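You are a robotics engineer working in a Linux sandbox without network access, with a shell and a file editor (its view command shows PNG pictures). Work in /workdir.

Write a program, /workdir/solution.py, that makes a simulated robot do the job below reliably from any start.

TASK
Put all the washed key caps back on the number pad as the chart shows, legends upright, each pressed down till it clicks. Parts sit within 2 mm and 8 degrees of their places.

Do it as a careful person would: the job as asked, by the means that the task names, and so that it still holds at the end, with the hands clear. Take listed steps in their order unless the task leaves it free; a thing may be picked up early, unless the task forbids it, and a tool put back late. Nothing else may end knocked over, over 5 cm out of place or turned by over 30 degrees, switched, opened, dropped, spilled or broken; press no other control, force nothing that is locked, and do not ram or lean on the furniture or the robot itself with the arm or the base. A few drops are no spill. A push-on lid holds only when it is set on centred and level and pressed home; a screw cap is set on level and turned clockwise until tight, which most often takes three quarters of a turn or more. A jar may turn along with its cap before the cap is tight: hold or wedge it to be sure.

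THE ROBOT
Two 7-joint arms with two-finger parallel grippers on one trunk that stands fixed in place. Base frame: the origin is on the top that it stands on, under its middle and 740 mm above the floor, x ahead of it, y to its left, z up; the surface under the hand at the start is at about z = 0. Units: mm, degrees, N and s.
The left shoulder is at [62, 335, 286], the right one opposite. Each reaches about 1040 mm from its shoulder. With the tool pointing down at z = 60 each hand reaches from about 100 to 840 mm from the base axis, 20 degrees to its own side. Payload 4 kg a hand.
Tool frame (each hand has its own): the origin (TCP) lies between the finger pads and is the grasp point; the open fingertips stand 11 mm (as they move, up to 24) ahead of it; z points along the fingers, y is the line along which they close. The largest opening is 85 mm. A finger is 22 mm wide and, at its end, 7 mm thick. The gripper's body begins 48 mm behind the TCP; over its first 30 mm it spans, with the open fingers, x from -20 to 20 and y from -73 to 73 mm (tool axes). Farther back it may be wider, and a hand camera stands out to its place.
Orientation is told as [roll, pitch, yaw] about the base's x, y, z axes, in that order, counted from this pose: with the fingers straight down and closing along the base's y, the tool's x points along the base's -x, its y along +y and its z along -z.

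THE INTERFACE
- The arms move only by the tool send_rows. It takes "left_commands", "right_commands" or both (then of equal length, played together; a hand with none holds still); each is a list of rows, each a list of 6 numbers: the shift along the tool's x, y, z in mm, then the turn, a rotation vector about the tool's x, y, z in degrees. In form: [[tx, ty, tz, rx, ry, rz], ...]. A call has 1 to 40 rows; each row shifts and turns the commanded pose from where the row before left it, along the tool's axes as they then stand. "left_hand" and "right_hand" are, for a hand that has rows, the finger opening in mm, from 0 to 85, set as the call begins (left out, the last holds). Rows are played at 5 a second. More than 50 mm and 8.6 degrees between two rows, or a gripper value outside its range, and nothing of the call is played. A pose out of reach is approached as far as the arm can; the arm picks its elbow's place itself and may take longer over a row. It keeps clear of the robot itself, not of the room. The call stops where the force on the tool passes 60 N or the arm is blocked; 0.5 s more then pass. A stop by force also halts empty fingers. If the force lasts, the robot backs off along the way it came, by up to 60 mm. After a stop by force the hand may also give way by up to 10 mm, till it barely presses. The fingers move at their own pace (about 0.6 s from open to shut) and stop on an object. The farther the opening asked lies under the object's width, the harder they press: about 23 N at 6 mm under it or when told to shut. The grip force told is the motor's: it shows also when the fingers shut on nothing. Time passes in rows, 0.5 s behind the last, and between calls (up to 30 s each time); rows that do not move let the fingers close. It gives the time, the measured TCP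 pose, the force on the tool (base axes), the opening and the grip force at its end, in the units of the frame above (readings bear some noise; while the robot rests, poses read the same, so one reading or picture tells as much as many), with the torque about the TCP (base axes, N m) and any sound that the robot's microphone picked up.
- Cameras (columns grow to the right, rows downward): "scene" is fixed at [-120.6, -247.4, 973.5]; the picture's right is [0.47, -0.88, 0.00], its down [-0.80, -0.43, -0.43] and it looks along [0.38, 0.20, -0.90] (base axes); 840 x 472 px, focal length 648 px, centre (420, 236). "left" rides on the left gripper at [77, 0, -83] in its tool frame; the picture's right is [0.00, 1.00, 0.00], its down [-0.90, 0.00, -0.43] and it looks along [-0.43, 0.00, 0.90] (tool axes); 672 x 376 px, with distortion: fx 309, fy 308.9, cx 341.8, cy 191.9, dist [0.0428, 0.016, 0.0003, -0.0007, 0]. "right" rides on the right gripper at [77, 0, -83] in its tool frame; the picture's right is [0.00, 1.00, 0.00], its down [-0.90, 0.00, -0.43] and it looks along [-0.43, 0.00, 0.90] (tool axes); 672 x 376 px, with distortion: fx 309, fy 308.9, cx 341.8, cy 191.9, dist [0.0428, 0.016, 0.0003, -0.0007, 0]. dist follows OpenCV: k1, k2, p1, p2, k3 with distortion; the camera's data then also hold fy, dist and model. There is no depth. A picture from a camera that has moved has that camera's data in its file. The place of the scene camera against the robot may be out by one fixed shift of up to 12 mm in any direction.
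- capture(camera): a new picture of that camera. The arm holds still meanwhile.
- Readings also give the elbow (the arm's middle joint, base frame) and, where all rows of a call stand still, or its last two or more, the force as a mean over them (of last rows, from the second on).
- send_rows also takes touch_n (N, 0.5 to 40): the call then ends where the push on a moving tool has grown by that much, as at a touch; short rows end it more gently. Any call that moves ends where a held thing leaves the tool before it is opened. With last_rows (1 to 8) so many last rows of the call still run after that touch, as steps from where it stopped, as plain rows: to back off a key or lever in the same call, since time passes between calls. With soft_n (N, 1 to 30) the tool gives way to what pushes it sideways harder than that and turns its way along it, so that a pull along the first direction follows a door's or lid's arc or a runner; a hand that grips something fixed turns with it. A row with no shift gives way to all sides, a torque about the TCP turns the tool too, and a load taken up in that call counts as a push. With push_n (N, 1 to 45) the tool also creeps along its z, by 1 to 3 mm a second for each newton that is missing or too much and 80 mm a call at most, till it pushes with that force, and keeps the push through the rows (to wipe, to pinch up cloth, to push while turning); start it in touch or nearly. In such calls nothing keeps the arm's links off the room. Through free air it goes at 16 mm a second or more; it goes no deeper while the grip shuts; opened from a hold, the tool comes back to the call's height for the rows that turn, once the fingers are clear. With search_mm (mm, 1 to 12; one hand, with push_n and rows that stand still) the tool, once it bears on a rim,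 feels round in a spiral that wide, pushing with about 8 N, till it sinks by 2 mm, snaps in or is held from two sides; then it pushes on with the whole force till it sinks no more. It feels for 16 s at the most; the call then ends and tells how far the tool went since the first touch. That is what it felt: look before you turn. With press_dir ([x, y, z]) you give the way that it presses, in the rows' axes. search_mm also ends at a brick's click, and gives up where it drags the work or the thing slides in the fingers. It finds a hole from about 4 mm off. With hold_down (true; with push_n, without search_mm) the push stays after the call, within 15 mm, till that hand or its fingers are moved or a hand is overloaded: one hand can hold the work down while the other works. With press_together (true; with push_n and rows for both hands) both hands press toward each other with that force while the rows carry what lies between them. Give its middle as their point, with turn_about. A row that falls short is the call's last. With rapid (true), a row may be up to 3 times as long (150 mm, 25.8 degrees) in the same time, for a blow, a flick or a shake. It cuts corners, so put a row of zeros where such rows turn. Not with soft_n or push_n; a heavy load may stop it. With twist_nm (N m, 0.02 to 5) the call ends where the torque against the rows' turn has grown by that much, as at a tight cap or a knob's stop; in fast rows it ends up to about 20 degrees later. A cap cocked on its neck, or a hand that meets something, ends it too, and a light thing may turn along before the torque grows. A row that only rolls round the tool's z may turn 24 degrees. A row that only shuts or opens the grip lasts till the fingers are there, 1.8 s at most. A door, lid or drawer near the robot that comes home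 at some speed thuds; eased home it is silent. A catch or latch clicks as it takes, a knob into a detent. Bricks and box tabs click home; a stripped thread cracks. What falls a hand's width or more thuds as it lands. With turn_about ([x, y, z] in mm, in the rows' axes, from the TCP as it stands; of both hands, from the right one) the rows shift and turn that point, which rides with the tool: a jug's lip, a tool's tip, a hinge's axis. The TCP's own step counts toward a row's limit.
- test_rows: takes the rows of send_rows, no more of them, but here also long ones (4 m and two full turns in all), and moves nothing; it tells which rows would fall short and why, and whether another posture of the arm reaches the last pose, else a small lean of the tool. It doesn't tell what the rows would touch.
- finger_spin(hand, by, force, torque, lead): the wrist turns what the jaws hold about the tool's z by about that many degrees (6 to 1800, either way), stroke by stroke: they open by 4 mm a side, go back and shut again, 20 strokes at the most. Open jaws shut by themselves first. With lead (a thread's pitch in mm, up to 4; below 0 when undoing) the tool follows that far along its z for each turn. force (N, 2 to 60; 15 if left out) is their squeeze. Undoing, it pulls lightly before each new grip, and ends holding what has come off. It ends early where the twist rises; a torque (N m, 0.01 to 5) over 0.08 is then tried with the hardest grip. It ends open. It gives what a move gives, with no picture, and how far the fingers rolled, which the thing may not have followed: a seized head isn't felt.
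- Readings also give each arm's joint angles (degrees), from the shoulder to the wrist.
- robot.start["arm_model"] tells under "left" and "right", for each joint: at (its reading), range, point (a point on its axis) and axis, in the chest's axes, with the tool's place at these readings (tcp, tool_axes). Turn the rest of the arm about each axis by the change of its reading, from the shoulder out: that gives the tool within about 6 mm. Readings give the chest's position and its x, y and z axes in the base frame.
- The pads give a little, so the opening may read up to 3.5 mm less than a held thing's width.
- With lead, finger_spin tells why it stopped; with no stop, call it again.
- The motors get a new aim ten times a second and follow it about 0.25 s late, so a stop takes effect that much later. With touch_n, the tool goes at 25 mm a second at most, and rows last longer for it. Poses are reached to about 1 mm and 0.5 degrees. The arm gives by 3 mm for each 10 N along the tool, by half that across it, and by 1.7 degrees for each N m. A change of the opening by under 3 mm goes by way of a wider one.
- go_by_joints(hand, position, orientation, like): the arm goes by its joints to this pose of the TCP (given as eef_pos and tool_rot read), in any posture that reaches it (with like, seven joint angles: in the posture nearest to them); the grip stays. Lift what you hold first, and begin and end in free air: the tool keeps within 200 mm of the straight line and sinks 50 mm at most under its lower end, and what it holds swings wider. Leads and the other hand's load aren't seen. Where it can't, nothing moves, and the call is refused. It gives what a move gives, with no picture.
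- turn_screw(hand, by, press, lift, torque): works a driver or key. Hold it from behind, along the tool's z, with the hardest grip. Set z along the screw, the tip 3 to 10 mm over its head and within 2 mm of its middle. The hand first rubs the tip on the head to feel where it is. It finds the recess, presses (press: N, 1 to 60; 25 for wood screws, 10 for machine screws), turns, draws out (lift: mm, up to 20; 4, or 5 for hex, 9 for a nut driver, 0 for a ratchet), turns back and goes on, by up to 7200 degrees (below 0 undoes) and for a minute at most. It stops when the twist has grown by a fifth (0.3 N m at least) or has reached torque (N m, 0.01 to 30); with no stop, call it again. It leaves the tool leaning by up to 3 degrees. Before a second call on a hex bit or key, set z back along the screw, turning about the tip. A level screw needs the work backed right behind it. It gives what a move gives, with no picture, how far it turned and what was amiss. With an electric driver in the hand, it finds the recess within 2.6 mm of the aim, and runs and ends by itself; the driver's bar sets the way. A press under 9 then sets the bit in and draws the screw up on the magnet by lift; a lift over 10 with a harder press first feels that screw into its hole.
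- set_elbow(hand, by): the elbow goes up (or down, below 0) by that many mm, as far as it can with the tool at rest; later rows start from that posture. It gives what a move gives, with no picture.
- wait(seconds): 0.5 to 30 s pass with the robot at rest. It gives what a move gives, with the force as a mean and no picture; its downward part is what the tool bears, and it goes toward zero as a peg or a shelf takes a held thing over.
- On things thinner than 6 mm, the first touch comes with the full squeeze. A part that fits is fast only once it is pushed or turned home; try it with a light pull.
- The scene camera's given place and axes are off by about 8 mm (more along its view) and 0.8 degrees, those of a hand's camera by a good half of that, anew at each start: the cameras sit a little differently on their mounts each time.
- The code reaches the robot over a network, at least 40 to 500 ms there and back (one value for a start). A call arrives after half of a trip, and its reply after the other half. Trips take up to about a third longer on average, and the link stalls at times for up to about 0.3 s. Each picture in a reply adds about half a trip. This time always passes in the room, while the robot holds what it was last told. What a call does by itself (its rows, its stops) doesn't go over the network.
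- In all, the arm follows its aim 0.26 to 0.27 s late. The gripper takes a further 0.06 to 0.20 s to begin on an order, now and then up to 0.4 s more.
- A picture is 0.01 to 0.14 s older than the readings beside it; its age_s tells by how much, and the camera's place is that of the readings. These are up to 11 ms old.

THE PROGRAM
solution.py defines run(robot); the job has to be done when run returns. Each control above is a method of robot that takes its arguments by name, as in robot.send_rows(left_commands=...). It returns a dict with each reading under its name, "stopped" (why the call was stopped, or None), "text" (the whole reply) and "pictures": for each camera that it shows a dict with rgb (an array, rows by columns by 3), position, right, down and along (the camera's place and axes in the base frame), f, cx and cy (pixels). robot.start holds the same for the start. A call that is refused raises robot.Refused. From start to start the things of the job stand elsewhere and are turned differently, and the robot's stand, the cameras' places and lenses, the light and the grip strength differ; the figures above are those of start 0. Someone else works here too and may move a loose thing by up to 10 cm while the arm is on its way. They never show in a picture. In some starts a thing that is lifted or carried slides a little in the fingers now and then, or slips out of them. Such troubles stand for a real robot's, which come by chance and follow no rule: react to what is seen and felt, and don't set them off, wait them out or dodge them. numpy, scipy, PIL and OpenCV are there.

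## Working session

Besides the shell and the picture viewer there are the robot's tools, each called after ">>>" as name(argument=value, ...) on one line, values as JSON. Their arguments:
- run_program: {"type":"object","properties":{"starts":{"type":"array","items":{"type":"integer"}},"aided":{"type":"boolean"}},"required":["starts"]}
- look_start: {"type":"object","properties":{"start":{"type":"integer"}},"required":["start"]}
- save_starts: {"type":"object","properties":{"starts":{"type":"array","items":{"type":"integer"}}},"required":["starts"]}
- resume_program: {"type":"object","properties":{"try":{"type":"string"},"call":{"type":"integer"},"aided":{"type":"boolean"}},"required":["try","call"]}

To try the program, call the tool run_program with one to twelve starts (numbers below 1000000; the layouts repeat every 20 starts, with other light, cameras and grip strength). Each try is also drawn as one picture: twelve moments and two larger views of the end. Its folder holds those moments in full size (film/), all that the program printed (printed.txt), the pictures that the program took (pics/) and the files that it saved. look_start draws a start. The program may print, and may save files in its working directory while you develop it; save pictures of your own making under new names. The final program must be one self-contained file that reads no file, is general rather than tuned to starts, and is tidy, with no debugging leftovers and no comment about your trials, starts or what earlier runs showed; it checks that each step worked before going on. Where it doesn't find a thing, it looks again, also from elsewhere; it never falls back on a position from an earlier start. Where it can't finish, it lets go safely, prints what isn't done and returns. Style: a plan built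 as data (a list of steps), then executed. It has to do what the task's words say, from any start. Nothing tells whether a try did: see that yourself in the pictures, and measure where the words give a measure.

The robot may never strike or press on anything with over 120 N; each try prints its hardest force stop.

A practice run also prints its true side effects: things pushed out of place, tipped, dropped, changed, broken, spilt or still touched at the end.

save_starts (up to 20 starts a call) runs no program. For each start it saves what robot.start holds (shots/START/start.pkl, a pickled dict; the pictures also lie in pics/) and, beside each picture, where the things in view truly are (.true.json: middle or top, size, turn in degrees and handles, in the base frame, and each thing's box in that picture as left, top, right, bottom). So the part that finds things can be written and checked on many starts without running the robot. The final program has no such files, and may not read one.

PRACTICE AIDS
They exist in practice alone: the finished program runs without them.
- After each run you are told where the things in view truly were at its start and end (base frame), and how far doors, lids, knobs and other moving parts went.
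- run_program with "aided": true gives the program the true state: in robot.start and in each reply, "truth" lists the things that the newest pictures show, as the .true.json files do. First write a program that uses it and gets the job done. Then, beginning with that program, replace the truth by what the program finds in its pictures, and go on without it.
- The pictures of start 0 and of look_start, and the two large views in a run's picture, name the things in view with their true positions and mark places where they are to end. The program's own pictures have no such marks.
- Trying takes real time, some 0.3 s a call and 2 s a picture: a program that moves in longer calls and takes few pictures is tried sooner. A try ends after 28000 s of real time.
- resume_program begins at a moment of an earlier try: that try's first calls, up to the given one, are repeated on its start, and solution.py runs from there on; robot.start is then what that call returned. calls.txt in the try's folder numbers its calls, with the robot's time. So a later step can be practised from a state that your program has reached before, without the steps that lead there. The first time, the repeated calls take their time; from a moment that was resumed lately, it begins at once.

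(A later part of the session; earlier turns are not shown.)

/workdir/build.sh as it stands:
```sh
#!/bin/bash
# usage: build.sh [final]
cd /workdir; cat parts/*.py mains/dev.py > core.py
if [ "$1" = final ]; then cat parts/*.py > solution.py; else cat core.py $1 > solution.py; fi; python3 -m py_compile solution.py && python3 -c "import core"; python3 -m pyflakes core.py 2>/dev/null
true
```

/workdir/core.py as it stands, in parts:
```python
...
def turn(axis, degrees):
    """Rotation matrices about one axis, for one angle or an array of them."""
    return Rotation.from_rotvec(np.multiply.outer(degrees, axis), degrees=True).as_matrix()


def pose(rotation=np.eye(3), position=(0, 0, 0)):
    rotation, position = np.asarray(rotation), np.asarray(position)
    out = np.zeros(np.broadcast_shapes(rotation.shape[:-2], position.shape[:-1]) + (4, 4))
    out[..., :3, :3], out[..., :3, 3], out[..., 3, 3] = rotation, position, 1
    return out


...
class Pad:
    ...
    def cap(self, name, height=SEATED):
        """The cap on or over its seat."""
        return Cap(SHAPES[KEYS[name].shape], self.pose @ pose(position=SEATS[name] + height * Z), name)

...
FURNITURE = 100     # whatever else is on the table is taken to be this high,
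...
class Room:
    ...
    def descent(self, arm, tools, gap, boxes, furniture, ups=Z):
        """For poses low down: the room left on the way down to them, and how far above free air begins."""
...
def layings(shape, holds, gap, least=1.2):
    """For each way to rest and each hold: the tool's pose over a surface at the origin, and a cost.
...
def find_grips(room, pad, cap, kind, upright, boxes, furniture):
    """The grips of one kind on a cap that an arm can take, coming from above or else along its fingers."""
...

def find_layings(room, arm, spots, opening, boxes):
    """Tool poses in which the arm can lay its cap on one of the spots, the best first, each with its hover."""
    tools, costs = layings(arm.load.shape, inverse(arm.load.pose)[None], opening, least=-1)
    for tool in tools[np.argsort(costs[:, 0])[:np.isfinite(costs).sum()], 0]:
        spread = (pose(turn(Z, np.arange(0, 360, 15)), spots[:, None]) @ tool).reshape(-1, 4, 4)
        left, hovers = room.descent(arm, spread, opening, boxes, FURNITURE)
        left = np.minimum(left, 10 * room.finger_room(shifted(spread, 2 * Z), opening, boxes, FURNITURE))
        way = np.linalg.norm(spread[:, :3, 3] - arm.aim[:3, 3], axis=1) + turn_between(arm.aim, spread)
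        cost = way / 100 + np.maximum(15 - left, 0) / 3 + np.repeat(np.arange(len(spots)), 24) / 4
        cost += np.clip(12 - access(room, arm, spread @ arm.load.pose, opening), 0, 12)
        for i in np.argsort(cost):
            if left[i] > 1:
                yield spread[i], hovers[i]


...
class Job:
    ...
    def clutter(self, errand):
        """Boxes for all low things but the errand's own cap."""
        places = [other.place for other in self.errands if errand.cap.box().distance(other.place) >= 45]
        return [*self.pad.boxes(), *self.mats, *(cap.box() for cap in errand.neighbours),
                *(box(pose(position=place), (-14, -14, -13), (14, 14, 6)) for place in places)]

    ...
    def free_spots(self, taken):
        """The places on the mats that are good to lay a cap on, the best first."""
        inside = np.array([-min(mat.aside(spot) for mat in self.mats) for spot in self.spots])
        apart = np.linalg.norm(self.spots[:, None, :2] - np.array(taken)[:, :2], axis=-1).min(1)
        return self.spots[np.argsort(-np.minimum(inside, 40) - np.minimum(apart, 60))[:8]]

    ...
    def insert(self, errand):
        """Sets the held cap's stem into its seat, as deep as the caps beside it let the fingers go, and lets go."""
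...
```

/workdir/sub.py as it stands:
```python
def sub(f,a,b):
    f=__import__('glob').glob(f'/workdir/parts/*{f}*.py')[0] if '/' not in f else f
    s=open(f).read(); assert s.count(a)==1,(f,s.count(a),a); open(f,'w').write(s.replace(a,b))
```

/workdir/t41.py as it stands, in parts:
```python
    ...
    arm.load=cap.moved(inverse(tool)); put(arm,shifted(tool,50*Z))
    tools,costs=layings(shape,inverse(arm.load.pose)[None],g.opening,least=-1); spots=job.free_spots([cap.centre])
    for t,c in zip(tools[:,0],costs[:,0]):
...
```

```bash
cd /workdir; sed -n 1,420p parts/80_job.py
```

```text
# ---------------------------------------------------------------- the job

# yaw towards the arm's own side, lean, and how far ahead of the TCP the pad lies
CALIBRATION_VIEWS = [(20, 0, 100), (20, 22, 75), (110, 0, 65), (110, 25, 80),
                     (200, 0, 65), (200, -20, 75), (265, 20, 75), (265, 0, 65)]
# where the stem is tried, along the tool's x and y, when it lands on the rim
NUDGES = [(0, 0), (0, 0), (1.1, 0), (-1.1, 0), (0, 1.1), (0, -1.1)]
MOST_ROUNDS = 7
SEARCH_CENTRE = (330, 0, RIM_HEIGHT)    # the search for the pad spreads out from the middle of both arms' reach


@dataclass(eq=False)
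class Errand:
    """The work on one place where a cap may lie."""
    place: np.ndarray
    thorough: bool = False
    cap: Cap = None
    neighbours: list = field(default_factory=list)
    grip: Grip = None
    looks: int = 0


class Job:
    """The steps. Each raises Trouble if it didn't work, and may give further steps, to be taken next."""

    def __init__(self, robot):
        self.robot = robot
        self.arms = [Arm(robot, "left"), Arm(robot, "right")]
        self.active = None
        self.room = Room(self.arms)
        self.pad = Pad(pose(position=SEARCH_CENTRE))
        self.mats, self.spots = [], np.zeros((0, 3))
        self.errands, self.vain, self.survey_eyes = [], [], []
        self.blocked = []       # tool poses in which the fingers didn't get their cap
        self.progress = []      # how many caps were on at each survey

    # ---- getting about

    def park(self, arm):
        self.travel(arm, tool_down([320, arm.outward * 600, 330], arm.outward * 90))
        arm.note_spine()

    def use(self, arm):
        """Only one arm works at a time; the other waits at its parking place."""
        if self.active not in (None, arm):
            self.park(self.active)
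        self.active = arm

    def get_clear(self, arm):
        """Lifts the elbow, and the hand into free air, if they are below."""
        arm.raise_elbow()
        heights = np.arange(0, 150, 10)
        free = self.room.ease(arm, shifted(arm.aim, np.outer(heights, arm.up)), arm.gap) > -3
        if free.any() and not free[0]:
            arm.rise(heights[free.argmax()] + 3)

    def travel(self, arm, goal, opening=None):
        """Goes through free air. The fingers close before the way and open after it."""
        self.get_clear(arm)
        if opening is not None and opening < arm.opening:
            arm.grip(opening)
        for tool in self.room.route(arm, goal):
            arm.swing(tool)
        if opening is not None and opening > arm.opening:
            arm.grip(opening)

    def reach_cost(self, arm, place):
        """Grows for a change of arms, for a long reach, and for one across the front of the robot's stand."""
        far = np.linalg.norm(place[:2] - arm.kinematics.shoulder[:2])
        across = -arm.outward * place[1] - place[0]
        return 3 * (arm is not self.active) + max(far - 560, 0) / 50 + max(across + 40, 0) / 20

    def able_arms(self):
        """The arms that can be sent to look: a loaded one, or else those with known cameras."""
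        return [arm for arm in self.arms if arm.load] or [arm for arm in self.arms if arm.calibrated] or self.arms

    def look_at(self, target, distance, others=(), facing=None):
        """A picture of the target, from another side than the other pictures and, if given, from that side."""
        options = []
        for arm in self.able_arms():
            tools, cost = self.room.viewpoints(arm, target, distance)
            sights = (tools @ arm.mount)[:, :3, 3] - target
            for view in others:
                cost += np.maximum(45 - angle_between(sights, view.eye - target), 0) / 5
            if facing is not None:
                cost += np.maximum(angle_between(sights, facing) - 30, 0) / 5
            cost += arm.joint_ways(tools).max(1) / 120 + self.reach_cost(arm, target)
            options += [(value, arm, tool) for value, tool in zip(cost, tools)]
        for _, arm, tool in sorted(options, key=lambda option: option[0])[:8]:
            try:
                self.use(arm)
                self.travel(arm, tool, None if arm.load else 85)
                return arm.look()
            except Trouble as trouble:
                print(f"Trying another view: {trouble}.")
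        raise Trouble("no camera gets a view")

    # ---- learning the table

    def draw_back(self):
        """Lifts both hands over the charts, as far as they reach, and takes them to their parking places."""
        for arm in self.arms:
            arm.follow(between(arm.aim, shifted(arm.aim, max(340 - arm.aim[2, 3], 0) * Z)))
            arm.note_spine()
        for arm in sorted(self.arms, key=lambda arm: -arm.aim[1, 3] * arm.outward):
            self.park(arm)

    def pad_guesses(self):
        """Places where the pad may be, each looked for when it is asked for."""
        if any(arm.calibrated for arm in self.arms):
            yield self.pad.pose
        yield self.pad.spot(View(self.robot.capture(camera="scene")["pictures"]["scene"]), 280)[1]
        for aside in (0, 150, -150, 300, -300):
            yield self.pad.spot(self.look_at(self.pad.centre + aside * Y, 260), 280)[1]

    def find_pad(self):
        for guess in self.pad_guesses():
            pad = Pad(guess, self.pad.seated)
            try:
                close = self.look_at(pad.centre, 190)
            except Trouble:
                continue
            errors = [0] if self.active.calibrated else CAMERA_ERRORS
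            score, pad.pose = max((pad.spot(close.advanced(by), 70) for by in errors), key=lambda found: found[0])
            if pad.track([close]) if self.active.calibrated else score > 0.3:
                self.pad = pad
                return
        raise Trouble("the pad is not to be found")

    def prepare(self, arm):
        """Plans the steps that make an arm ready; after three failures the job goes on without that arm."""
        arm.tries += 1
        return [(self.find_pad,), (self.feel_level, arm), (self.calibrate, arm)] if arm.tries <= 3 else None

    def feel_level(self, arm):
        """Touches the rims with the shut fingers, to learn how high the arm reads them."""
        self.use(arm)
        self.room.chart_line = self.pad.centre[0] + 110
        self.room.add_floor(box(self.pad.pose, (-150, -100, -1), (150, 60, 1)), 55)
        tool = tool_down(self.pad.centre + tip_ahead(0) * Z, arm.outward * 20)
        self.travel(arm, shifted(tool, LOOK_HEIGHT * Z), 0)
        error = arm.lower(shifted(tool, -8 * Z), 14, 1, force=2.5) - 8
        arm.rise(LOOK_HEIGHT + 20, opening=85)
        if abs(error) > 7:
            raise Trouble("the fingers don't meet the pad where it was seen")
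        arm.set_level(error)

    def calibrate(self, arm):
        """Finds the hand camera's true place from pictures of the pad taken all round it."""
        self.use(arm)
        views = []
        for yaw, lean, ahead in CALIBRATION_VIEWS:
            spin = turn(Z, arm.outward * (yaw - 12 * (arm.tries - 1))) @ TOOL_DOWN @ turn(Y, -lean)
            tools = pose(spin, self.pad.centre - np.array([(10, 0, ahead + more) for more in (0, 20, 40)]) @ spin.T)
            for tool in tools[self.room.ease(arm, tools, 85) > 0][:1]:
                self.travel(arm, tool, 85)
                views.append(arm.look())
        if len(views) < 4:
            raise Trouble(f"the {arm.side} camera gets too few views of the pad")
        self.pad.pose, arm.correction, arm.glow = calibrate_camera(views, self.pad)
        arm.calibrated = True

    def overview(self):
        """Pictures of all the table from above; later ones take in more of it, from other places."""
        more = 40 * min(len(self.progress), 3)
        cells = grid(np.arange(50 - more / 2, 531 + more / 2, 40), np.arange(-420 - more, 421 + more, 40), (0,))
        cells = cells + self.pad.centre[1] * Y
        stops = self.room.overview(self.able_arms(), cells, self.survey_eyes, 14 + more // 20)
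        views = []
        while stops:
            costs = [1000 * (arm is not self.active) + arm.joint_ways(tool[None])[0] @ [3, 2, 0, 2, 1, 1, 0.5]
                     for arm, tool in stops]
            arm, tool = stops.pop(int(np.argmin(costs)))
            try:
                self.use(arm)
                self.travel(arm, tool, 85)
                views.append(arm.look().behind(thing.corners() for thing in self.room.stand))
            except Trouble as trouble:
                print(f"Leaving out a view: {trouble}.")
        if len(views) < 6:
            raise Trouble("the cameras get too few views of the table")
        self.survey_eyes += [view.eye for view in views]
        return views

    def survey(self):
        """Maps the table, and plans an errand to every place where a cap may lie; those left over get a second turn."""
        if not any(arm.calibrated for arm in self.arms):
            raise Trouble("neither hand's camera is ready")
        views = self.overview()
        self.mats, self.spots = find_mats(views)
        known = self.room.floor & bool(self.progress)
        self.room.set_floor(without_specks(known | find_floor(views, [self.pad.body(), *self.mats])))
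        places = find_blobs(views, self.pad.body())
        free = standing_free(self.room.floor, places)
        tried = np.array([sum(np.linalg.norm(place - other) < 12 for other in self.vain) for place in places])
        doubt = 2 * (free < 0.5) + (free < 0.85) + tried
        order = np.lexsort((np.where(doubt, 0, -self.active.outward * places[:, 1]), doubt))
        errands = [Errand(places[i], thorough=bool(self.progress)) for i in order
                   if doubt[i] <= len(self.progress) and free[i] > 0.15]
        errands += [Errand(place) for place in self.pad.ledge(KEYS) if self.progress]
        self.errands = []
        self.progress.append(len(self.pad.seated))
        return self.take_on(errands) * 2 + [(self.check_pad,), (self.go_on,)]

    def take_on(self, errands):
        self.errands += errands
        return [(self.examine, errand) for errand in errands]

    # ---- one cap

    def surfaces(self, place):
        """The heights on which a cap may rest near the place."""
        mat = min([mat.aside(place) for mat in self.mats], default=np.inf)
        pad = self.pad.body().aside(place)
        out = [0] * bool(min(mat, pad) > -12)
        out += [MAT_HEIGHT, MAT_HEIGHT - SKIRT - CAP_TOP] * bool(mat < 20)
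        return out + [RIM_HEIGHT - 7, RIM_HEIGHT - 2.5, RIM_HEIGHT, RIM_HEIGHT + SEATED + CAP_TOP] * bool(pad < 10)

    def missing_shapes(self):
        """The shapes of the loose caps. Till its legend is read, a tall cap counts as a wide one that is turned."""
        return [SHAPES[name] for name in sorted({KEYS[name].shape.replace("tall", "wide") for name in self.pad.free})]

    def best_loose(self, guesses):
        """The likeliest of the guesses that can be a loose cap."""
        loose = [cap for cap in guesses if not self.pad.clashes(cap)]
        return max(loose, key=lambda cap: cap.score, default=Cap(SHAPES["square"], np.eye(4)))

    def identify(self, errand):
        """Looks at the errand's place from up to four sides, till a cap is plain. Also gives the pictures."""
        place, surfaces, shapes = errand.place, self.surfaces(errand.place), self.missing_shapes()
        views, facing = [self.look_at(place, 150)], None
        for count in (2, 3, 4):
            views.append(self.look_at(place, 150, views, facing))
            cap = self.best_loose(cap_guesses(views, place, shapes, surfaces))
            if count == 3 and not cap.name and cap.share < 0.58 and (errand.thorough or cap.score > 4):
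                guesses = leaning_guesses(views, [*place[:2], np.mean(surfaces) + 11], shapes)
                cap = max(cap, self.best_loose(guesses), key=lambda guess: guess.score + 1.5 * (guess is cap))
            if (cap.name and cap.sure) or cap.score < (count - 3 if errand.thorough else count):
                break
            if cap.likely:
                place, facing = cap.centre, cap.pose[:3, 2] if tilt_of(cap.pose) < 120 else None
        return settled(cap, surfaces), views

    def blocked_at(self, cap):
        return [tool for tool in self.blocked if cap.box().distance(tool[:3, 3]) < 28]

    def neighbours(self, errand, views):
        """The caps that the pictures show close to the errand's own; all round it, if a grip has failed there."""
        own, found = errand.cap.box(), []
        places = [other.place for other in self.errands if other is not errand and 8 < own.distance(other.place) < 45]
        if self.blocked_at(errand.cap):
            places += list(errand.place + turn(Z, np.arange(0, 360, 60)) @ (23 * X))
        for place in places:
            guesses = cap_guesses(views, place, self.missing_shapes(), self.surfaces(place))
            cap = self.best_loose([guess for guess in guesses if own.distance(guess.centre) > 4])
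            if cap.likely and all(other.box().distance(cap.centre) > 0 or other.score < cap.score for other in found):
                found = [other for other in found if other.box().distance(cap.centre) > 0] + [cap]
        return found

    def examine(self, errand):
        """Finds the cap at the errand's place and its neighbours, and plans what to do with it."""
        errand.looks += 1
        if errand not in self.errands or errand.looks > 9 or not self.pad.free:
            return None
        cap, views = self.identify(errand)
        if not cap.sure or not (cap.name or standing_free(self.room.floor, cap.centre) > 0.5):
            self.vain.append(errand.place)
            self.errands.remove(errand)
            return None
        errand.cap, errand.place = cap, cap.centre
        if cap.name and self.pad.bears(cap):
            return [(self.reach_seat, errand), (self.press, errand)]
        self.room.add_floor(cap.box(), 18)
        errand.neighbours = self.neighbours(errand, views)
        errand.grip = self.choose_grip(errand)
        later = self.take_on([Errand(other.centre, thorough=True) for other in errand.neighbours if other.sure
                              and all(other.box().distance(known.place) > 8 for known in self.errands)])
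        if errand.grip is None:
            print(f"There is no room yet to grip the cap {cap.name or 'at hand'}.")
            return later
        if errand.grip.straight:
            return [(self.pick, errand), (self.insert, errand), (self.press, errand), *later]
        return [(self.pick, errand), (self.lay, errand), (self.examine, errand), *later]

    def clutter(self, errand):
        """Boxes for all low things but the errand's own cap."""
        places = [other.place for other in self.errands if errand.cap.box().distance(other.place) >= 45]
        return [*self.pad.boxes(), *self.mats, *(cap.box() for cap in errand.neighbours),
                *(box(pose(position=place), (-14, -14, -13), (14, 14, 6)) for place in places)]

    def choose_grip(self, errand):
        """The best grip, if any; one that suits the seat if it can be, and clear of furniture however high.

        After every second failure on this cap, the next kind of grip comes first.
        """
        cap, boxes, blocked = errand.cap, self.clutter(errand), self.blocked_at(errand.cap)

        def cost(grip):
            tool = cap.pose @ grip.hold
            again = sum(turn_between(tool, other) < 25 for other in blocked)
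            spin = grip.arm.joint_ways(tool[None]).max()
            return grip.cost + self.reach_cost(grip.arm, cap.centre) + spin / 200 + 6 * again

        kinds = deque([(straight_holds, True)] * bool(cap.name))
        kinds += [(holds, upright) for upright in (True, False) for holds in (slanting_holds, stem_holds, rough_holds)]
        kinds.append((pinching_holds, True))
        kinds.rotate(-(len(blocked) // 2))
        for furniture, kind in itertools.product((FURNITURE, 55, 25), kinds):
            grips = list(find_grips(self.room, self.pad, cap, *kind, boxes, furniture))
            if grips:
                return min(grips, key=cost)
        return None

    def approach(self, errand, opening=None):
        """Takes the hand to where its way down to the errand's cap begins; gives the pose at the end of that way."""
        grip, tool = errand.grip, errand.cap.pose @ errand.grip.hold
        self.use(grip.arm)
        self.travel(grip.arm, shifted(tool, grip.hover * grip.up), opening)
        grip.arm.up = grip.up
        return tool

    def pick(self, errand):
        grip, arm = errand.grip, errand.grip.arm
        tool = self.approach(errand, grip.opening)
        if grip.hover > LOOK_HEIGHT and arm.sink(grip.hover - LOOK_HEIGHT, 3, 5):
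            self.blocked.append(tool)
            raise Trouble("the hand met something on its way down")
        errand.cap = cap = find_again(arm.look(), errand.cap, tool[:3, 2])
        tool = cap.pose @ grip.hold
        if arm.lower(tool, 10, 2) > 1.5:
            self.blocked.append(tool)
            raise Trouble("the fingers met something on their way down")
        arm.grip(0)
        if not (grip.width if grip.straight else min(grip.width, 2 * SKIRT_HALF)) - 4.5 < arm.gap < grip.width + 1.5:
            arm.grip(grip.opening)
            self.blocked.append(tool)
            raise Trouble("the fingers didn't close on the cap")
        held = cap.moved(inverse(arm.tool))
        arm.load = held.moved(pose(position=-held.centre[1] * Y))
        self.errands = [other for other in self.errands if other is errand or cap.box().distance(other.place) > 8]
        self.blocked = [other for other in self.blocked if cap.box().distance(other[:3, 3]) >= 28]
        arm.rise(grip.hover)
        self.check_hold(arm)

    def check_hold(self, arm):
        if not arm.holding:
            raise Trouble("the cap slipped out of the fingers")

    def see_load(self, arm):
        """Measures how the cap sits in the fingers; gives the picture."""
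        view = arm.look()
        self.check_hold(arm)
        between_pads = view.uncovered().behind(apply(arm.tool, finger_pads(arm.gap)))
        arm.load = find_in_hand(between_pads, arm.tool, arm.load.moved(arm.tool)).moved(inverse(arm.tool))
        return view.behind([arm.load.moved(arm.tool).corners(1.2)])

    def lay(self, errand):
        """Lays the held cap on a mat, as upright as the hold allows."""
        arm, opening = errand.grip.arm, errand.grip.opening
        boxes = self.clutter(errand)
        others = [errand.cap.centre] + [other.place for other in self.errands if other is not errand]
        spots = self.free_spots(others)
        for tool, hover in itertools.islice(find_layings(self.room, arm, spots, opening, boxes), 10):
            try:
                self.travel(arm, shifted(tool, hover * Z))
                break
            except Trouble:
                self.check_hold(arm)
        else:
            raise Trouble("there is no place to lay the cap")
        self.check_hold(arm)
        arm.lower(shifted(tool, -4 * Z), 14, 1.2, force=2.5)
        self.check_hold(arm)
        errand.place = arm.load.moved(arm.tool).centre
        self.let_go(arm, opening)
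        arm.rise(hover)

    def free_spots(self, taken):
        """The places on the mats that are good to lay a cap on, the best first."""
        inside = np.array([-min(mat.aside(spot) for mat in self.mats) for spot in self.spots])
        apart = np.linalg.norm(self.spots[:, None, :2] - np.array(taken)[:, :2], axis=-1).min(1)
        return self.spots[np.argsort(-np.minimum(inside, 40) - np.minimum(apart, 60))[:8]]

    def let_go(self, arm, opening):
        arm.grip(opening)
        arm.load = None

    def hover_over_seat(self, arm):
        """Holds the cap over its seat; gives a picture from there."""
        self.travel(arm, over_seat(self.pad, arm.load, SEAT_HOVER))
        return self.see_load(arm)

    def insert(self, errand):
        """Sets the held cap's stem into its seat, as deep as the caps beside it let the fingers go, and lets go."""
        arm = errand.grip.arm
        view = self.hover_over_seat(arm)
        for nudge in NUDGES:
            if not self.pad.track([view]):
                self.find_pad()
                self.hover_over_seat(arm)
            tool = over_seat(self.pad, arm.load) @ pose(position=[*nudge, 0])
            spare = apply(tool, finger_points(arm.gap))[:, 2].min() - (self.pad.centre[2] + SEATED + CAP_TOP)
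            if lean_of(tool) > 15 or (spare < LEAST_DEPTH and self.pad.seated):
                raise Trouble("the cap sits badly in the fingers")
            depth = np.clip(spare + 0.3, 3, 5)
            reached = depth - arm.lower(shifted(tool, -depth * Z), depth + 4, 1)
            self.check_hold(arm)
            if reached > LEAST_DEPTH:
                self.let_go(arm, arm.gap + 4.5)
                errand.place = self.pad.cap(errand.cap.name).centre
                arm.rise(14)
                return
            arm.move(shifted(tool, SEAT_HOVER * Z))
            if reached < -4:
                raise Trouble("something lies over the seat")
            if -3 < reached < -0.8:     # the stem met the rim early, so the cap has slid down the fingers
                arm.load = arm.load.moved(pose(position=-reached * Z))
            view = self.see_load(arm)
```

```bash
cd /workdir; sed -n 420,540p parts/80_job.py; cat parts/70_room.py; cat mc.py
```

```text
            view = self.see_load(arm)
        raise Trouble("the stem doesn't go into its seat")

    def reach_seat(self, errand):
        """Takes the empty hand over a cap that lies in its own seat already."""
        arm = self.active
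        place = self.pad.cap(errand.cap.name).centre + (CAP_TOP + tip_ahead(0) + 40) * Z
        tools = tool_down(place, np.arange(0, 360, 90) + yaw_of(self.pad.pose))
        self.travel(arm, tools[self.room.ease(arm, tools, 0).argmax()], 0)

    def press(self, errand):
        """Presses the cap with the shut fingers till it clicks, or is felt to be home."""
        arm, name = self.active, errand.cap.name
        level = turned_towards(arm.aim, arm.aim[:3, 2], -Z, arm.aim[:3, 3])
        tool = pose(level[:3, :3], self.pad.cap(name).centre + (CAP_TOP + tip_ahead(0)) * Z)
        arm.move(shifted(tool, 11 * Z), opening=0)
        home = False
        if arm.sink(15, 3, 1.5) and arm.tool[2, 3] - tool[2, 3] < 5:
            for force in (14, 22):
                home = home or arm.clicked or (arm.sink(4 + force / 2, force, 1) and arm.clicked)
            home = home or -2 < arm.tool[2, 3] - tool[2, 3] < 0.6
        arm.move(shifted(tool, 45 * Z))
        if not home:
            raise Trouble(f"the cap {name} doesn't click")
        self.pad.seated.append(name)
        self.errands.remove(errand)
        print(f"{name} is on.")

    # ---- checking and recovering

    def check_pad(self, second=False):
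        """Looks the pad over, and plans errands to the seats that don't look as they should, and a second check.

        A cap that still looks wrong then, when stray ones have been cleared away, no longer counts as seated.
        """
        views, wrong = [], []
        for _ in range(2):
            views.append(self.look_at(self.pad.centre + 8 * Z, 165, views))
            if not self.pad.track(views[-1:]):
                self.find_pad()
                views[-1] = self.active.look()
            unlike = {name for name, right in self.pad.check(views[-1:]).items() if not right}
            wrong.append(unlike | self.pad.littered(views[-1]))
        amiss = sorted(wrong[0] & wrong[1] or wrong[0] | wrong[1])
        if not amiss:
            return None
        print("These seats don't look right: " + ", ".join(amiss))
        self.pad.seated = [name for name in self.pad.seated if not (second and name in wrong[0] & wrong[1])]
        places = [self.pad.cap(name, 8).centre for name in amiss] + self.pad.ledge(amiss)
        errands = [Errand(place, thorough=True) for place in places]
        return self.take_on(errands) + [(self.check_pad, True)] * (not second)

    def go_on(self):
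        """Ends a round: plans another while caps are missing and there is hope."""
        stuck = self.progress[-3:].count(len(self.pad.seated)) == 3
        return [(self.survey,)] if self.pad.free and not stuck and len(self.progress) < MOST_ROUNDS else None

    def recover(self, action, errand):
        """The steps that follow when one of an errand's steps has failed."""
        arm = self.active
        again = [(self.examine, errand)] if errand.looks < 5 else []
        if arm.load and arm.holding:
            fallbacks = {self.lay: (self.put_back, errand), self.put_back: (self.set_down,)}
            return [fallbacks.get(action, (self.lay, errand)), *[(self.check_pad,)] * (action == self.insert), *again]
        if arm.load:
            arm.load = None
            return [(self.check_pad,), *again]
        return again

    def put_back(self, errand):
        """Puts the held cap back where it was taken from."""
        grip, arm = errand.grip, errand.grip.arm
        arm.lower(self.approach(errand), 14, 1.2, force=2.5)
        self.let_go(arm, grip.opening)
        arm.rise(grip.hover)

    def set_down(self):
        """Lets go of whatever is still held, on what lies below."""
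        for arm in self.arms:
            if arm.holding:
                arm.sink(arm.tip_height, 2.5, 3)
                self.let_go(arm, arm.gap + 9)

    def withdraw(self):
        """Takes the working hand away from the pad."""
        self.use(None)


def execute(job, plan):
    """Takes the steps in turn. A failed one is tried again, or the work on its errand or arm is planned anew."""
    plan, failures = deque(plan), 0
    while plan:
        action, *subjects = step = plan.popleft()
        try:
            further = action(*subjects) or []
        except (Trouble, job.robot.Refused, ValueError, cv2.error) as trouble:
            print(f"Trouble in the step {action.__name__}: {trouble}.")
            subject = subjects[0] if subjects else None
            if isinstance(subject, (Errand, Arm)):
                while plan and subject in plan[0]:
                    plan.popleft()
                further = job.recover(action, subject) if isinstance(subject, Errand) else [(job.prepare, subject)]
            else:
                failures += 1
                if failures > 5:
                    return
                further = [step]
        plan.extendleft(reversed(further))


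def run(robot):
    job = Job(robot)
    plan = [(job.draw_back,), *((job.prepare, arm) for arm in job.arms), (job.survey,)]
    execute(job, plan)
    execute(job, [(job.set_down,), (job.withdraw,)])
    print("Not on the pad: " + ", ".join(job.pad.free) if job.pad.free else "All caps are on the pad.")


# ---------------------------------------------------------------- the room

LOW_THINGS = 27     # no mat, loose cap or seated cap stands higher
FURNITURE = 100     # whatever else is on the table is taken to be this high,
CHART_LEVELS = np.arange(0, 290, 20)    # but for the charts, which lean back behind the pad
CHART_SLOPE = 1.43
BERTH = 28          # the map may miss this much of a thing that is as grey as the table
LOOK_HEIGHT = 50    # how far over its grip the hand takes a last look


class Room:
    """What the hands must keep clear of."""

    def __init__(self, arms):
        self.arms = arms
        self.stand = [Post(np.zeros(2), 50, 72), box(np.eye(4), (-90, -24, 70), (79, 24, 98)),
                      box(np.eye(4), (-15, -25, 0), (35, 25, 900)),
                      *(Post(arm.kinematics.shoulder[:2], 55, 350) for arm in arms)]
        self.chart_line = 350.0
        self.set_floor(np.zeros(CELLS.shape[:2], bool))

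    def set_floor(self, floor):
        """Takes the cells that are known to bear low things at most. A chart is what hides all the floor behind it."""
        self.floor = floor
        hidden = ~np.logical_or.accumulate(floor[::-1])[::-1] & (CELLS[..., 0] > self.chart_line)
        chart = cv2.dilate(np.cumsum(hidden, 0) * CELL * CHART_SLOPE, np.ones((1, 11))) * ~floor
        self.aside = np.dstack([depth_inside(floor), *(depth_inside(chart <= level) for level in CHART_LEVELS)])
        own = np.any([thing.distance(at_height(CELLS, 0)) < 25 for thing in self.stand], 0)
        self.berth = np.maximum(depth_inside(floor | own | (chart > 0)) - BERTH, 0)

    def add_floor(self, thing, margin):
        patch = thing.distance(at_height(CELLS, thing.pose[2, 3])) < margin
        self.set_floor(without_specks(self.floor | patch))

    def distance(self, points, boxes=(), furniture=FURNITURE):
        """From the points to the furniture, the robot's own stand and the given boxes."""
        over = np.maximum(points[..., 2:] - [furniture, *(CHART_LEVELS + 25)], 0)
        out = np.hypot(cell_values(self.aside, points), over).min(-1)
        low, high = points.reshape(-1, 3).min(0), points.reshape(-1, 3).max(0)
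        for thing in [*self.stand, *boxes]:
            corners = thing.corners()
            if np.all(corners.min(0) < high + 70) and np.all(corners.max(0) > low - 70):
                out = np.minimum(out, thing.distance(points))
        return out

    def in_sight(self, eyes, targets):
        """Whether the robot's stand leaves the lines of sight free."""
        free = True
        for share in np.linspace(0, 0.9, 10):
            points = eyes + share * (targets - eyes)
            free = free & np.all([thing.distance(points) > 8 for thing in self.stand], 0)
        return free

    def finger_room(self, tools, gap, boxes, furniture):
        points = apply(tools, finger_points(gap))
        return np.minimum(self.distance(points, boxes, furniture), points[..., 2]).min(-1)

    def arm_room(self, arm, joints, gap, ground, boxes=(), furniture=FURNITURE):
        """The room that is left round the hand and the forearm."""
        tools, elbow, wrist = arm.kinematics.place(joints)
        balls = hand_balls(gap)
        forearm = wrist[:, None] + np.linspace(0.2, 1, 5)[:, None] * (elbow - wrist)[:, None]
        points = np.concatenate([apply(tools, balls[:, :3]), forearm], 1)
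        room = np.minimum(self.distance(points, boxes, furniture), points[..., 2] - ground)
        for other in self.arms:
            if other is not arm:
                room = np.minimum(room, np.linalg.norm(points[:, :, None] - other.spine, axis=-1).min(-1) - 60)
        return (room - np.concatenate([balls[:, 3], [48] * 5])).min(1)

    def air(self, arm, joints, gap):
        """For postures on the way: above 0 where the hand and what it holds are clear of everything."""
        ends = grid((-14, 14), (-gap / 2 - 7, gap / 2 + 7), (tip_ahead(gap),))
        ends = np.vstack([ends, arm.load.corners()]) if arm.load else ends
        balls = np.vstack([np.insert(ends, 3, 6, 1), hand_balls(gap)])
        points = apply(arm.kinematics.place(joints)[0], balls[:, :3])
        berth = np.hypot(cell_values(self.berth, points), np.maximum(points[..., 2] - FURNITURE, 0)) - balls[:, 3]
        ends = points[:, :len(ends)]
        return np.min([self.arm_room(arm, joints, gap, LOW_THINGS) - 4, self.distance(ends).min(1) - 6, berth.min(1),
                       ends[..., 2].min(1) - LOW_THINGS - (8 if arm.load else 18)], 0)

    def ease(self, arm, tools, gap):
        """For poses in free air: above 0 where the arm takes them readily."""
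        joints, margin = arm.kinematics.solve(tools)
        able = margin > 0
        if able.any():
            margin[able] = np.minimum(margin[able], self.air(arm, joints[able], gap))
        return margin

    def descent(self, arm, tools, gap, boxes, furniture, ups=Z):
        """For poses low down: the room left on the way down to them, and how far above free air begins."""
        room = np.inf
        for height in (0, LOOK_HEIGHT / 2, LOOK_HEIGHT):
            joints, margin = arm.kinematics.solve(shifted(tools, height * ups))
            room = np.minimum(np.minimum(room, margin), self.arm_room(arm, joints, gap, 0, boxes, furniture))
        heights = LOOK_HEIGHT + np.array([0, 25, 55, 90])
        free = np.array([self.ease(arm, shifted(tools, height * ups), gap) > 0 for height in heights])
        return np.where(free.any(0), room, -1), heights[free.argmax(0)]

    def route(self, arm, goal):
        """Tool poses that lead to the goal through free air, when the arm goes by its joints."""
        start, end = arm.joints, arm.kinematics.solve(goal[None])[0][0]
        ends = np.array([arm.aim[:3, 3], goal[:3, 3]])
        tight = self.air(arm, np.array([start, end]), arm.gap)

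        def free(a, b):
            count = int(np.abs((b - a) * [2, 2, 2, 2, 1, 1, 0.6]).max() / 5) + 3
            joints = np.linspace(a, b, count)
            tcp = arm.kinematics.place(joints)[0][:, :3, 3]
            astray = np.linalg.norm(tcp - np.linspace(tcp[0], tcp[-1], count), axis=1).max()
            sinks = min(tcp[0, 2], tcp[-1, 2]) - tcp[:, 2].min()
            least = np.minimum(tight + 0.1 * np.linalg.norm(tcp[:, None] - ends, axis=-1), 0).min(1) - 2
            return astray < 170 and sinks < 40 and np.all(self.air(arm, joints, arm.gap) > least)

        if free(start, end):
            return [goal]
        tools = np.array([arm.aim, *self.stopovers(arm, goal), goal])
        joints = np.vstack([start, arm.kinematics.solve(tools[1:])[0]])
        lengths = np.linalg.norm((joints[:, None] - joints) * [2, 2, 2, 2, 1, 1, 0.6], axis=-1)
        costs = lengths + 40 + bool(arm.load) * np.maximum(tools[:, 2, 3] - 110, 0)
        ways, reached, tries = [(0, 0, (0,))], set(), 0
        while ways and tries < 800:
            _, cost, way = heapq.heappop(ways)
            here = way[-1]
            tries += here not in reached
            if here in reached or (here and not free(joints[way[-2]], joints[here])):
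                continue
            if here == len(tools) - 1:
                return tools[list(way[1:])]
            reached.add(here)
            for there, total in enumerate(cost + costs[here]):
                to_go = 1.3 * lengths[there, -1] + 40 * (there < len(tools) - 1)
                heapq.heappush(ways, (total + to_go, total, (*way, there)))
        raise Trouble(f"the {arm.side} arm finds no free way")

    def stopovers(self, arm, goal):
        """Tool poses by which a way to the goal may lead, among them those by which the arm came."""
        ends = np.array([arm.aim[:3, 3], goal[:3, 3]])
        places = np.vstack([grid((230, 300, 360), range(-440, 441, 110), (110, 200, 330)),
                            ends + 50 * Z, ends + 120 * Z, ends.mean(0) + 70 * Z])
        spins = [arm.aim[:3, :3], goal[:3, :3], *(turn(Z, np.arange(0, 360, 45)) @ TOOL_DOWN)]
        tools = np.array([*pose(np.array(spins), places[:, None]).reshape(-1, 4, 4), *arm.trail])
        return tools[self.ease(arm, tools, arm.gap) > 1]

    def viewpoints(self, arm, target, distance):
        """Tool poses from which the hand's camera sees the target, and a cost for each."""
        yaw, lean, slant, far = grid(range(0, 360, 15), (-15, 0, 15, 30), (14, 26), (1, 1.25, 1.6)).T
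        spin = turn(Z, yaw) @ TOOL_DOWN @ turn(Y, -lean)
        in_tool = arm.mount[:3, 3] + (distance * far)[:, None] * (turn(Y, -slant) @ Z)
        tools = pose(spin, target - np.einsum("nij,nj->ni", spin, in_tool))
        ease = self.ease(arm, tools, arm.gap if arm.load else 85)
        eyes = (tools @ arm.mount)[:, :3, 3]
        screened = self.distance(eyes + 0.7 * (target - eyes)) < 5
        good = (ease > 2) & self.in_sight(eyes, target)
        cost = np.abs(lean) / 15 + 8 * (far - 1) + np.abs(slant - 26) / 24 + np.maximum(12 - ease, 0) / 6 + 4 * screened
        return tools[good], cost[good]

    def overview(self, arms, cells, earlier, count):
        """Arms and tool poses that between them show each of the cells several times.

        The cameras keep away from the earlier places.
        """
        x, y, yaw, lean = grid(range(160, 461, 60), range(-560, 481, 65), range(0, 360, 30), (-15, 0, 15)).T
        tools = pose(turn(Z, yaw) @ TOOL_DOWN @ turn(Y, -lean), np.column_stack([x, y, 175 + 0 * x]))
        options, cameras = [], []
        for arm in arms:
            easy = tools[(self.ease(arm, tools, 85) > 8) & (len(arms) == 1 or y * arm.outward > -150)]
            options += [(arm, tool) for tool in easy]
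            cameras.append(easy @ arm.mount)
        cameras = np.concatenate(cameras)
        eyes = cameras[:, None, :3, 3]
        across, down, along = np.moveaxis(apply(inverse(cameras), cells), -1, 0)
        shows = (np.abs(across) < along) & (np.abs(down + 0.06 * along) < 0.5 * along)
        shows &= (angle_between(eyes - cells, Z) < 49) & self.in_sight(eyes, cells)
        fresh = np.all(np.linalg.norm(eyes - np.reshape(earlier, (-1, 3)), axis=-1) > 20, 1)
        worth, chosen = np.ones(len(cells)), []
        for _ in range(count):
            best = (shows @ worth * (0.5 + 0.5 * fresh)).argmax()
            chosen.append(options[best])
            worth[shows[best]] *= 0.45
            shows[np.linalg.norm(eyes - eyes[best], axis=-1)[:, 0] < 70] = False
        return chosen
from ld import *
import os,re
np.set_printoptions(suppress=True,precision=1,linewidth=200)
def scene(run):
    n=int(re.search(r'start(\d+)',run)[1])%20
    f=f'v/scene_{os.path.basename(run)}.pkl'
    if not os.path.exists(f):
        _,_,views,pad=next(load(run,['survey'])); mats,spots=find_mats(views)
        F=next(load(run,['floor']))
        pickle.dump((pad.pose,mats,spots,F[2]),open(f,'wb'))
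    P,mats,spots,floor=pickle.load(open(f,'rb'))
    job=fake_job(n); job.pad=Pad(P); job.mats,job.spots=mats,spots; job.room.chart_line=P[0,3]+110
    job.floor0=np.unpackbits(floor)[:380*700].reshape(380,700)>0
    return job
def sample(job,rng):
    while True:
        job.pad.seated=list(rng.permutation(list(KEYS))[:rng.integers(0,18)])
        shape=SHAPES['wide' if rng.random()<0.11 else 'square']
        k=rng.choice([1,2,3,4,5,7,9],p=[.3,.05,.15,.05,.15,.15,.15])
        R=turn(Z,rng.uniform(0,360))@shape.rests[k]
        if shape.height(R)>12: continue
        p=np.array([rng.uniform(0,500),rng.uniform(-380,380),0])
        if rng.random()<0.15: p=np.array([rng.uniform(20,110),rng.uniform(-90,90),0])
        if rng.random()<0.25: p[:2]=job.pad.centre[:2]+rng.uniform(-75,75,2)
        solids=[*job.pad.boxes(),*job.mats]
        pts=shape.points
        for h in (0,13,15.4,26.1):
            T=pose(R,p+(h+shape.height(R))*Z); q=apply(T,pts)
            d=min(b.distance(q).min() for b in solids)
            if d>-0.3: break
        else: continue
        under=np.array([*p[:2],h-0.5])
        if h and not any(b.distance(under)<0.1 for b in solids): continue
        if not cell_values(job.floor0,q).all() or min(t.distance(q).min() for t in job.room.stand)<0: continue
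        job.room.set_floor(job.floor0)
        near=min([job.room.distance(q).min()]+[b.distance(q[q[:,2]>h+1]).min() for b in solids if b.pose[2,3]+b.half[2]>h+1])
        if near>25: continue
        return Cap(shape,T),h,near
if __name__=='__main__':
    rng=np.random.default_rng(int(sys.argv[1]))
    runs=sorted(glob.glob('runs/017_start*')); jobs=[scene(r) for r in runs]
    out=[]
    for i in range(int(sys.argv[2])):
        j=i%len(jobs); job=jobs[j]; cap,h,near=sample(job,rng); job.room.add_floor(cap.box(),18)
        e=Errand(cap.centre,cap=cap); boxes=job.clutter(e); t=time.time(); res=None
        for f,kind in itertools.product((100,55,25),itertools.product((slanting_holds,stem_holds),(True,False))):
            G=list(find_grips(job.room,job.pad,cap,*kind,boxes,f))
            if G: g=min(G,key=lambda g:g.cost); res=(f,kind[0].__name__,kind[1],g.width); break
        print(runs[j][-2:],cap.shape.name,cap.centre,'h',h,'tilt',round(tilt_of(cap.pose)),'near',round(near,1),'seated',len(job.pad.seated),res,round(time.time()-t,1),flush=True)
        out.append((runs[j],cap.shape.name,cap.pose,list(job.pad.seated),res))
    pickle.dump(out,open(f'v/mc{sys.argv[1]}.pkl','wb'))
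```

```bash
cd /workdir; time OMP_NUM_THREADS=1 python3 t41.py
```

```text
0 0 grip left width 37.05 lean 22.0 z [-0.   0.4 -0.9] x_z -0.38 cost 16.7
    laying tilt 180.0 lean 22.0 x_z -0.38 cost 34.7 ['92/192', '253/504']
    laying tilt 97.0 lean 61.0 x_z 0.87 cost 10.8 ['11/192', '26/504']
0 30 grip right width 37.05 lean 22.0 z [-0.2  0.3 -0.9] x_z -0.38 cost 17.4
    laying tilt 180.0 lean 22.0 x_z -0.38 cost 34.7 ['86/192', '230/504']
    laying tilt 97.0 lean 61.0 x_z 0.87 cost 10.8 ['0/192', '1/504']
0 60 grip right width 37.05 lean 22.0 z [ 0.3 -0.2 -0.9] x_z -0.38 cost 16.7
    laying tilt 180.0 lean 23.0 x_z -0.38 cost 34.7 ['86/192', '230/504']
    laying tilt 97.0 lean 61.0 x_z 0.87 cost 10.8 ['0/192', '1/504']
0 90 grip right width 37.05 lean 22.0 z [-0.4 -0.  -0.9] x_z -0.38 cost 16.7
    laying tilt 180.0 lean 22.0 x_z -0.38 cost 34.7 ['86/192', '230/504']
    laying tilt 97.0 lean 61.0 x_z 0.87 cost 10.8 ['0/192', '1/504']
0 135 grip right width 37.05 lean 22.0 z [-0.3 -0.3 -0.9] x_z -0.38 cost 16.7
    laying tilt 180.0 lean 22.0 x_z -0.38 cost 34.7 ['86/192', '230/504']
    laying tilt 97.0 lean 61.0 x_z 0.87 cost 10.8 ['0/192', '1/504']
5 0 grip right width 18.0 lean 38.0 z [-0.6 -0.  -0.8] x_z -0.61 cost 15.1
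    laying tilt 180.0 lean 38.0 x_z -0.61 cost 35.5 ['80/192', '209/504']
    laying tilt 97.0 lean 46.0 x_z 0.72 cost 9.9 ['14/192', '52/504']
5 30 grip right width 18.0 lean 22.0 z [-0.3 -0.2 -0.9] x_z -0.38 cost 15.1
    laying tilt 180.0 lean 22.0 x_z -0.38 cost 35.6 ['87/192', '232/504']
    laying tilt 97.0 lean 61.0 x_z 0.87 cost 10.1 ['0/192', '1/504']
5 60 grip right width 18.0 lean 22.0 z [ 0.3 -0.2 -0.9] x_z -0.38 cost 15.1
    laying tilt 180.0 lean 23.0 x_z -0.38 cost 35.6 ['87/192', '232/504']
    laying tilt 97.0 lean 61.0 x_z 0.87 cost 10.1 ['0/192', '1/504']
5 90 grip right width 18.0 lean 38.0 z [-0.6 -0.  -0.8] x_z -0.61 cost 15.1
    laying tilt 180.0 lean 38.0 x_z -0.61 cost 35.5 ['80/192', '209/504']
    laying tilt 97.0 lean 46.0 x_z 0.72 cost 9.9 ['14/192', '52/504']
5 135 grip right width 18.0 lean 45.0 z [-0.5  0.5 -0.7] x_z -0.71 cost 14.6
    laying tilt 97.0 lean 38.0 x_z 0.62 cost 8.9 ['21/192', '73/504']
real	1m14.889s
user	0m50.322s
sys	0m11.817s
```

```bash
cd /workdir; mkdir -p vers/v8pre && cp parts/* vers/v8pre/; cat > /tmp/ed.py <<'EOF'
import sys; sys.path.insert(0,'/workdir')
from sub import sub
sub('75_grip','''def find_layings(room, arm, spots, opening, boxes):''','''def spread_over(spots, tool):
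    """A tool pose over the origin, taken to each of the spots and turned all round there."""
    return (pose(turn(Z, np.arange(0, 360, 15)), spots[:, None]) @ tool).reshape(-1, 4, 4)


def first_to_lay(room, cap, grips, spots, boxes):
    """The first of the grips whose best way to lay the cap down has room on a spot; else the first of all."""
    tried = set()
    for grip in grips:
        tools, costs = layings(cap.shape, grip.hold[None], grip.opening)
        tool = tools[costs.argmin(), 0]
        way = (grip.arm.side, *tool[2, :3].round(1))
        if way not in tried:
            tried.add(way)
            if room.descent(grip.arm, spread_over(spots, tool), grip.opening, boxes, FURNITURE)[0].max() > 2:
                return grip
    return grips[0]


def find_layings(room, arm, spots, opening, boxes):''')
sub('75_grip','''        spread = (pose(turn(Z, np.arange(0, 360, 15)), spots[:, None]) @ tool).reshape(-1, 4, 4)
''','''        spread = spread_over(spots, tool)
''')
sub('80_job','''            grips = list(find_grips(self.room, self.pad, cap, *kind, boxes, furniture))
            if grips:
                return min(grips, key=cost)
''','''            grips = sorted(find_grips(self.room, self.pad, cap, *kind, boxes, furniture), key=cost)
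            if grips and grips[0].straight:
                return grips[0]
            if grips:
                return first_to_lay(self.room, cap, grips, self.free_spots(errand), boxes)
''')
sub('80_job','''        boxes = self.clutter(errand)
        others = [errand.cap.centre] + [other.place for other in self.errands if other is not errand]
        spots = self.free_spots(others)
''','''        spots, boxes = self.free_spots(errand), self.clutter(errand)
''')
sub('80_job','''    def free_spots(self, taken):
        """The places on the mats that are good to lay a cap on, the best first."""
''','''    def free_spots(self, errand):
        """The places on the mats that are good to lay the errand's cap on, the best first."""
        taken = [errand.cap.centre] + [other.place for other in self.errands if other is not errand]
''')
EOF
python3 /tmp/ed.py; ./build.sh; sed -i 's/job.free_spots(\[cap.centre\])/job.free_spots(e)/' mc3.py t41.py; time OMP_NUM_THREADS=1 python3 t41.py
```

```text
0 0 grip left width 37.05 lean 22.0 z [-0.   0.4 -0.9] x_z -0.38 cost 16.7
    laying tilt 180.0 lean 22.0 x_z -0.38 cost 34.7 ['92/192', '253/504']
    laying tilt 97.0 lean 61.0 x_z 0.87 cost 10.8 ['11/192', '26/504']
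0 30 grip right width 37.05 lean 38.0 z [-0.3  0.5 -0.8] x_z -0.61 cost 17.8
    laying tilt 180.0 lean 38.0 x_z -0.61 cost 35.3 ['81/192', '208/504']
    laying tilt 97.0 lean 46.0 x_z 0.72 cost 9.7 ['14/192', '51/504']
0 60 grip right width 37.05 lean 38.0 z [-0.5  0.3 -0.8] x_z -0.61 cost 16.7
    laying tilt 180.0 lean 38.0 x_z -0.61 cost 35.3 ['81/192', '208/504']
    laying tilt 97.0 lean 46.0 x_z 0.72 cost 9.7 ['14/192', '51/504']
0 90 grip right width 37.05 lean 38.0 z [-0.6 -0.  -0.8] x_z -0.61 cost 16.7
    laying tilt 180.0 lean 38.0 x_z -0.61 cost 35.3 ['81/192', '208/504']
    laying tilt 97.0 lean 46.0 x_z 0.72 cost 9.7 ['14/192', '51/504']
0 135 grip right width 37.05 lean 38.0 z [-0.4 -0.4 -0.8] x_z -0.61 cost 16.7
    laying tilt 180.0 lean 38.0 x_z -0.61 cost 35.3 ['81/192', '208/504']
    laying tilt 97.0 lean 46.0 x_z 0.72 cost 9.7 ['14/192', '51/504']
5 0 grip right width 18.0 lean 38.0 z [-0.6 -0.  -0.8] x_z -0.61 cost 15.1
    laying tilt 180.0 lean 38.0 x_z -0.61 cost 35.5 ['80/192', '209/504']
    laying tilt 97.0 lean 46.0 x_z 0.72 cost 9.9 ['14/192', '52/504']
5 30 grip right width 18.0 lean 38.0 z [-0.5 -0.3 -0.8] x_z -0.61 cost 15.1
    laying tilt 180.0 lean 38.0 x_z -0.61 cost 35.5 ['80/192', '209/504']
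    laying tilt 97.0 lean 46.0 x_z 0.72 cost 9.9 ['14/192', '52/504']
5 60 grip right width 18.0 lean 38.0 z [-0.3 -0.5 -0.8] x_z -0.61 cost 15.1
    laying tilt 180.0 lean 38.0 x_z -0.61 cost 35.5 ['80/192', '209/504']
    laying tilt 97.0 lean 46.0 x_z 0.72 cost 9.9 ['14/192', '52/504']
5 90 grip right width 18.0 lean 38.0 z [-0.6 -0.  -0.8] x_z -0.61 cost 15.1
    laying tilt 180.0 lean 38.0 x_z -0.61 cost 35.5 ['80/192', '209/504']
    laying tilt 97.0 lean 46.0 x_z 0.72 cost 9.9 ['14/192', '52/504']
5 135 grip right width 18.0 lean 45.0 z [-0.5  0.5 -0.7] x_z -0.71 cost 14.6
    laying tilt 97.0 lean 38.0 x_z 0.62 cost 8.9 ['21/192', '73/504']
real	0m48.154s
user	0m45.510s
sys	0m2.043s
```

```bash
cd /workdir; (OMP_NUM_THREADS=1 python3 mc3.py 1 25 022_start68 022_start79; OMP_NUM_THREADS=1 python3 mc3.py 2 25 022_start68 022_start79) 2>&1 | tail -30
```

```text
[((1, True), 12), ((2, True), 20), ((3, True), 18)] 124
[((1, True), 9), ((2, True), 20), ((3, True), 18), ((4, True), 3)] 141
```

```bash
cd /workdir; (OMP_NUM_THREADS=1 python3 mc3.py 3 25 > v/mc3_3.txt 2>&1; cat v/mc3_3.txt)
```

```text
Still running in the background as job /tmp/bash_jobs.1000/2bebbda209fb (pid 9345).
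```

```bash
cd /workdir; cat v/mc3_3.txt
```

```text
[((1, True), 113), ((2, True), 241), ((3, True), 143), ((4, True), 3)] 1031
runs/022_start68 5 ['r:97@262,-374', 'r:97@220,-20', 'r:53@262,24', 'r:0@264,-20'] True
```

```bash
cd /workdir; ./build.sh; mkdir -p vers/v8 && cp parts/* vers/v8/; df -h /workdir | tail -1; du -sh runs
```

```text
/dev/vda        252G  6.8G   75G   9% /
5.3G	runs
```

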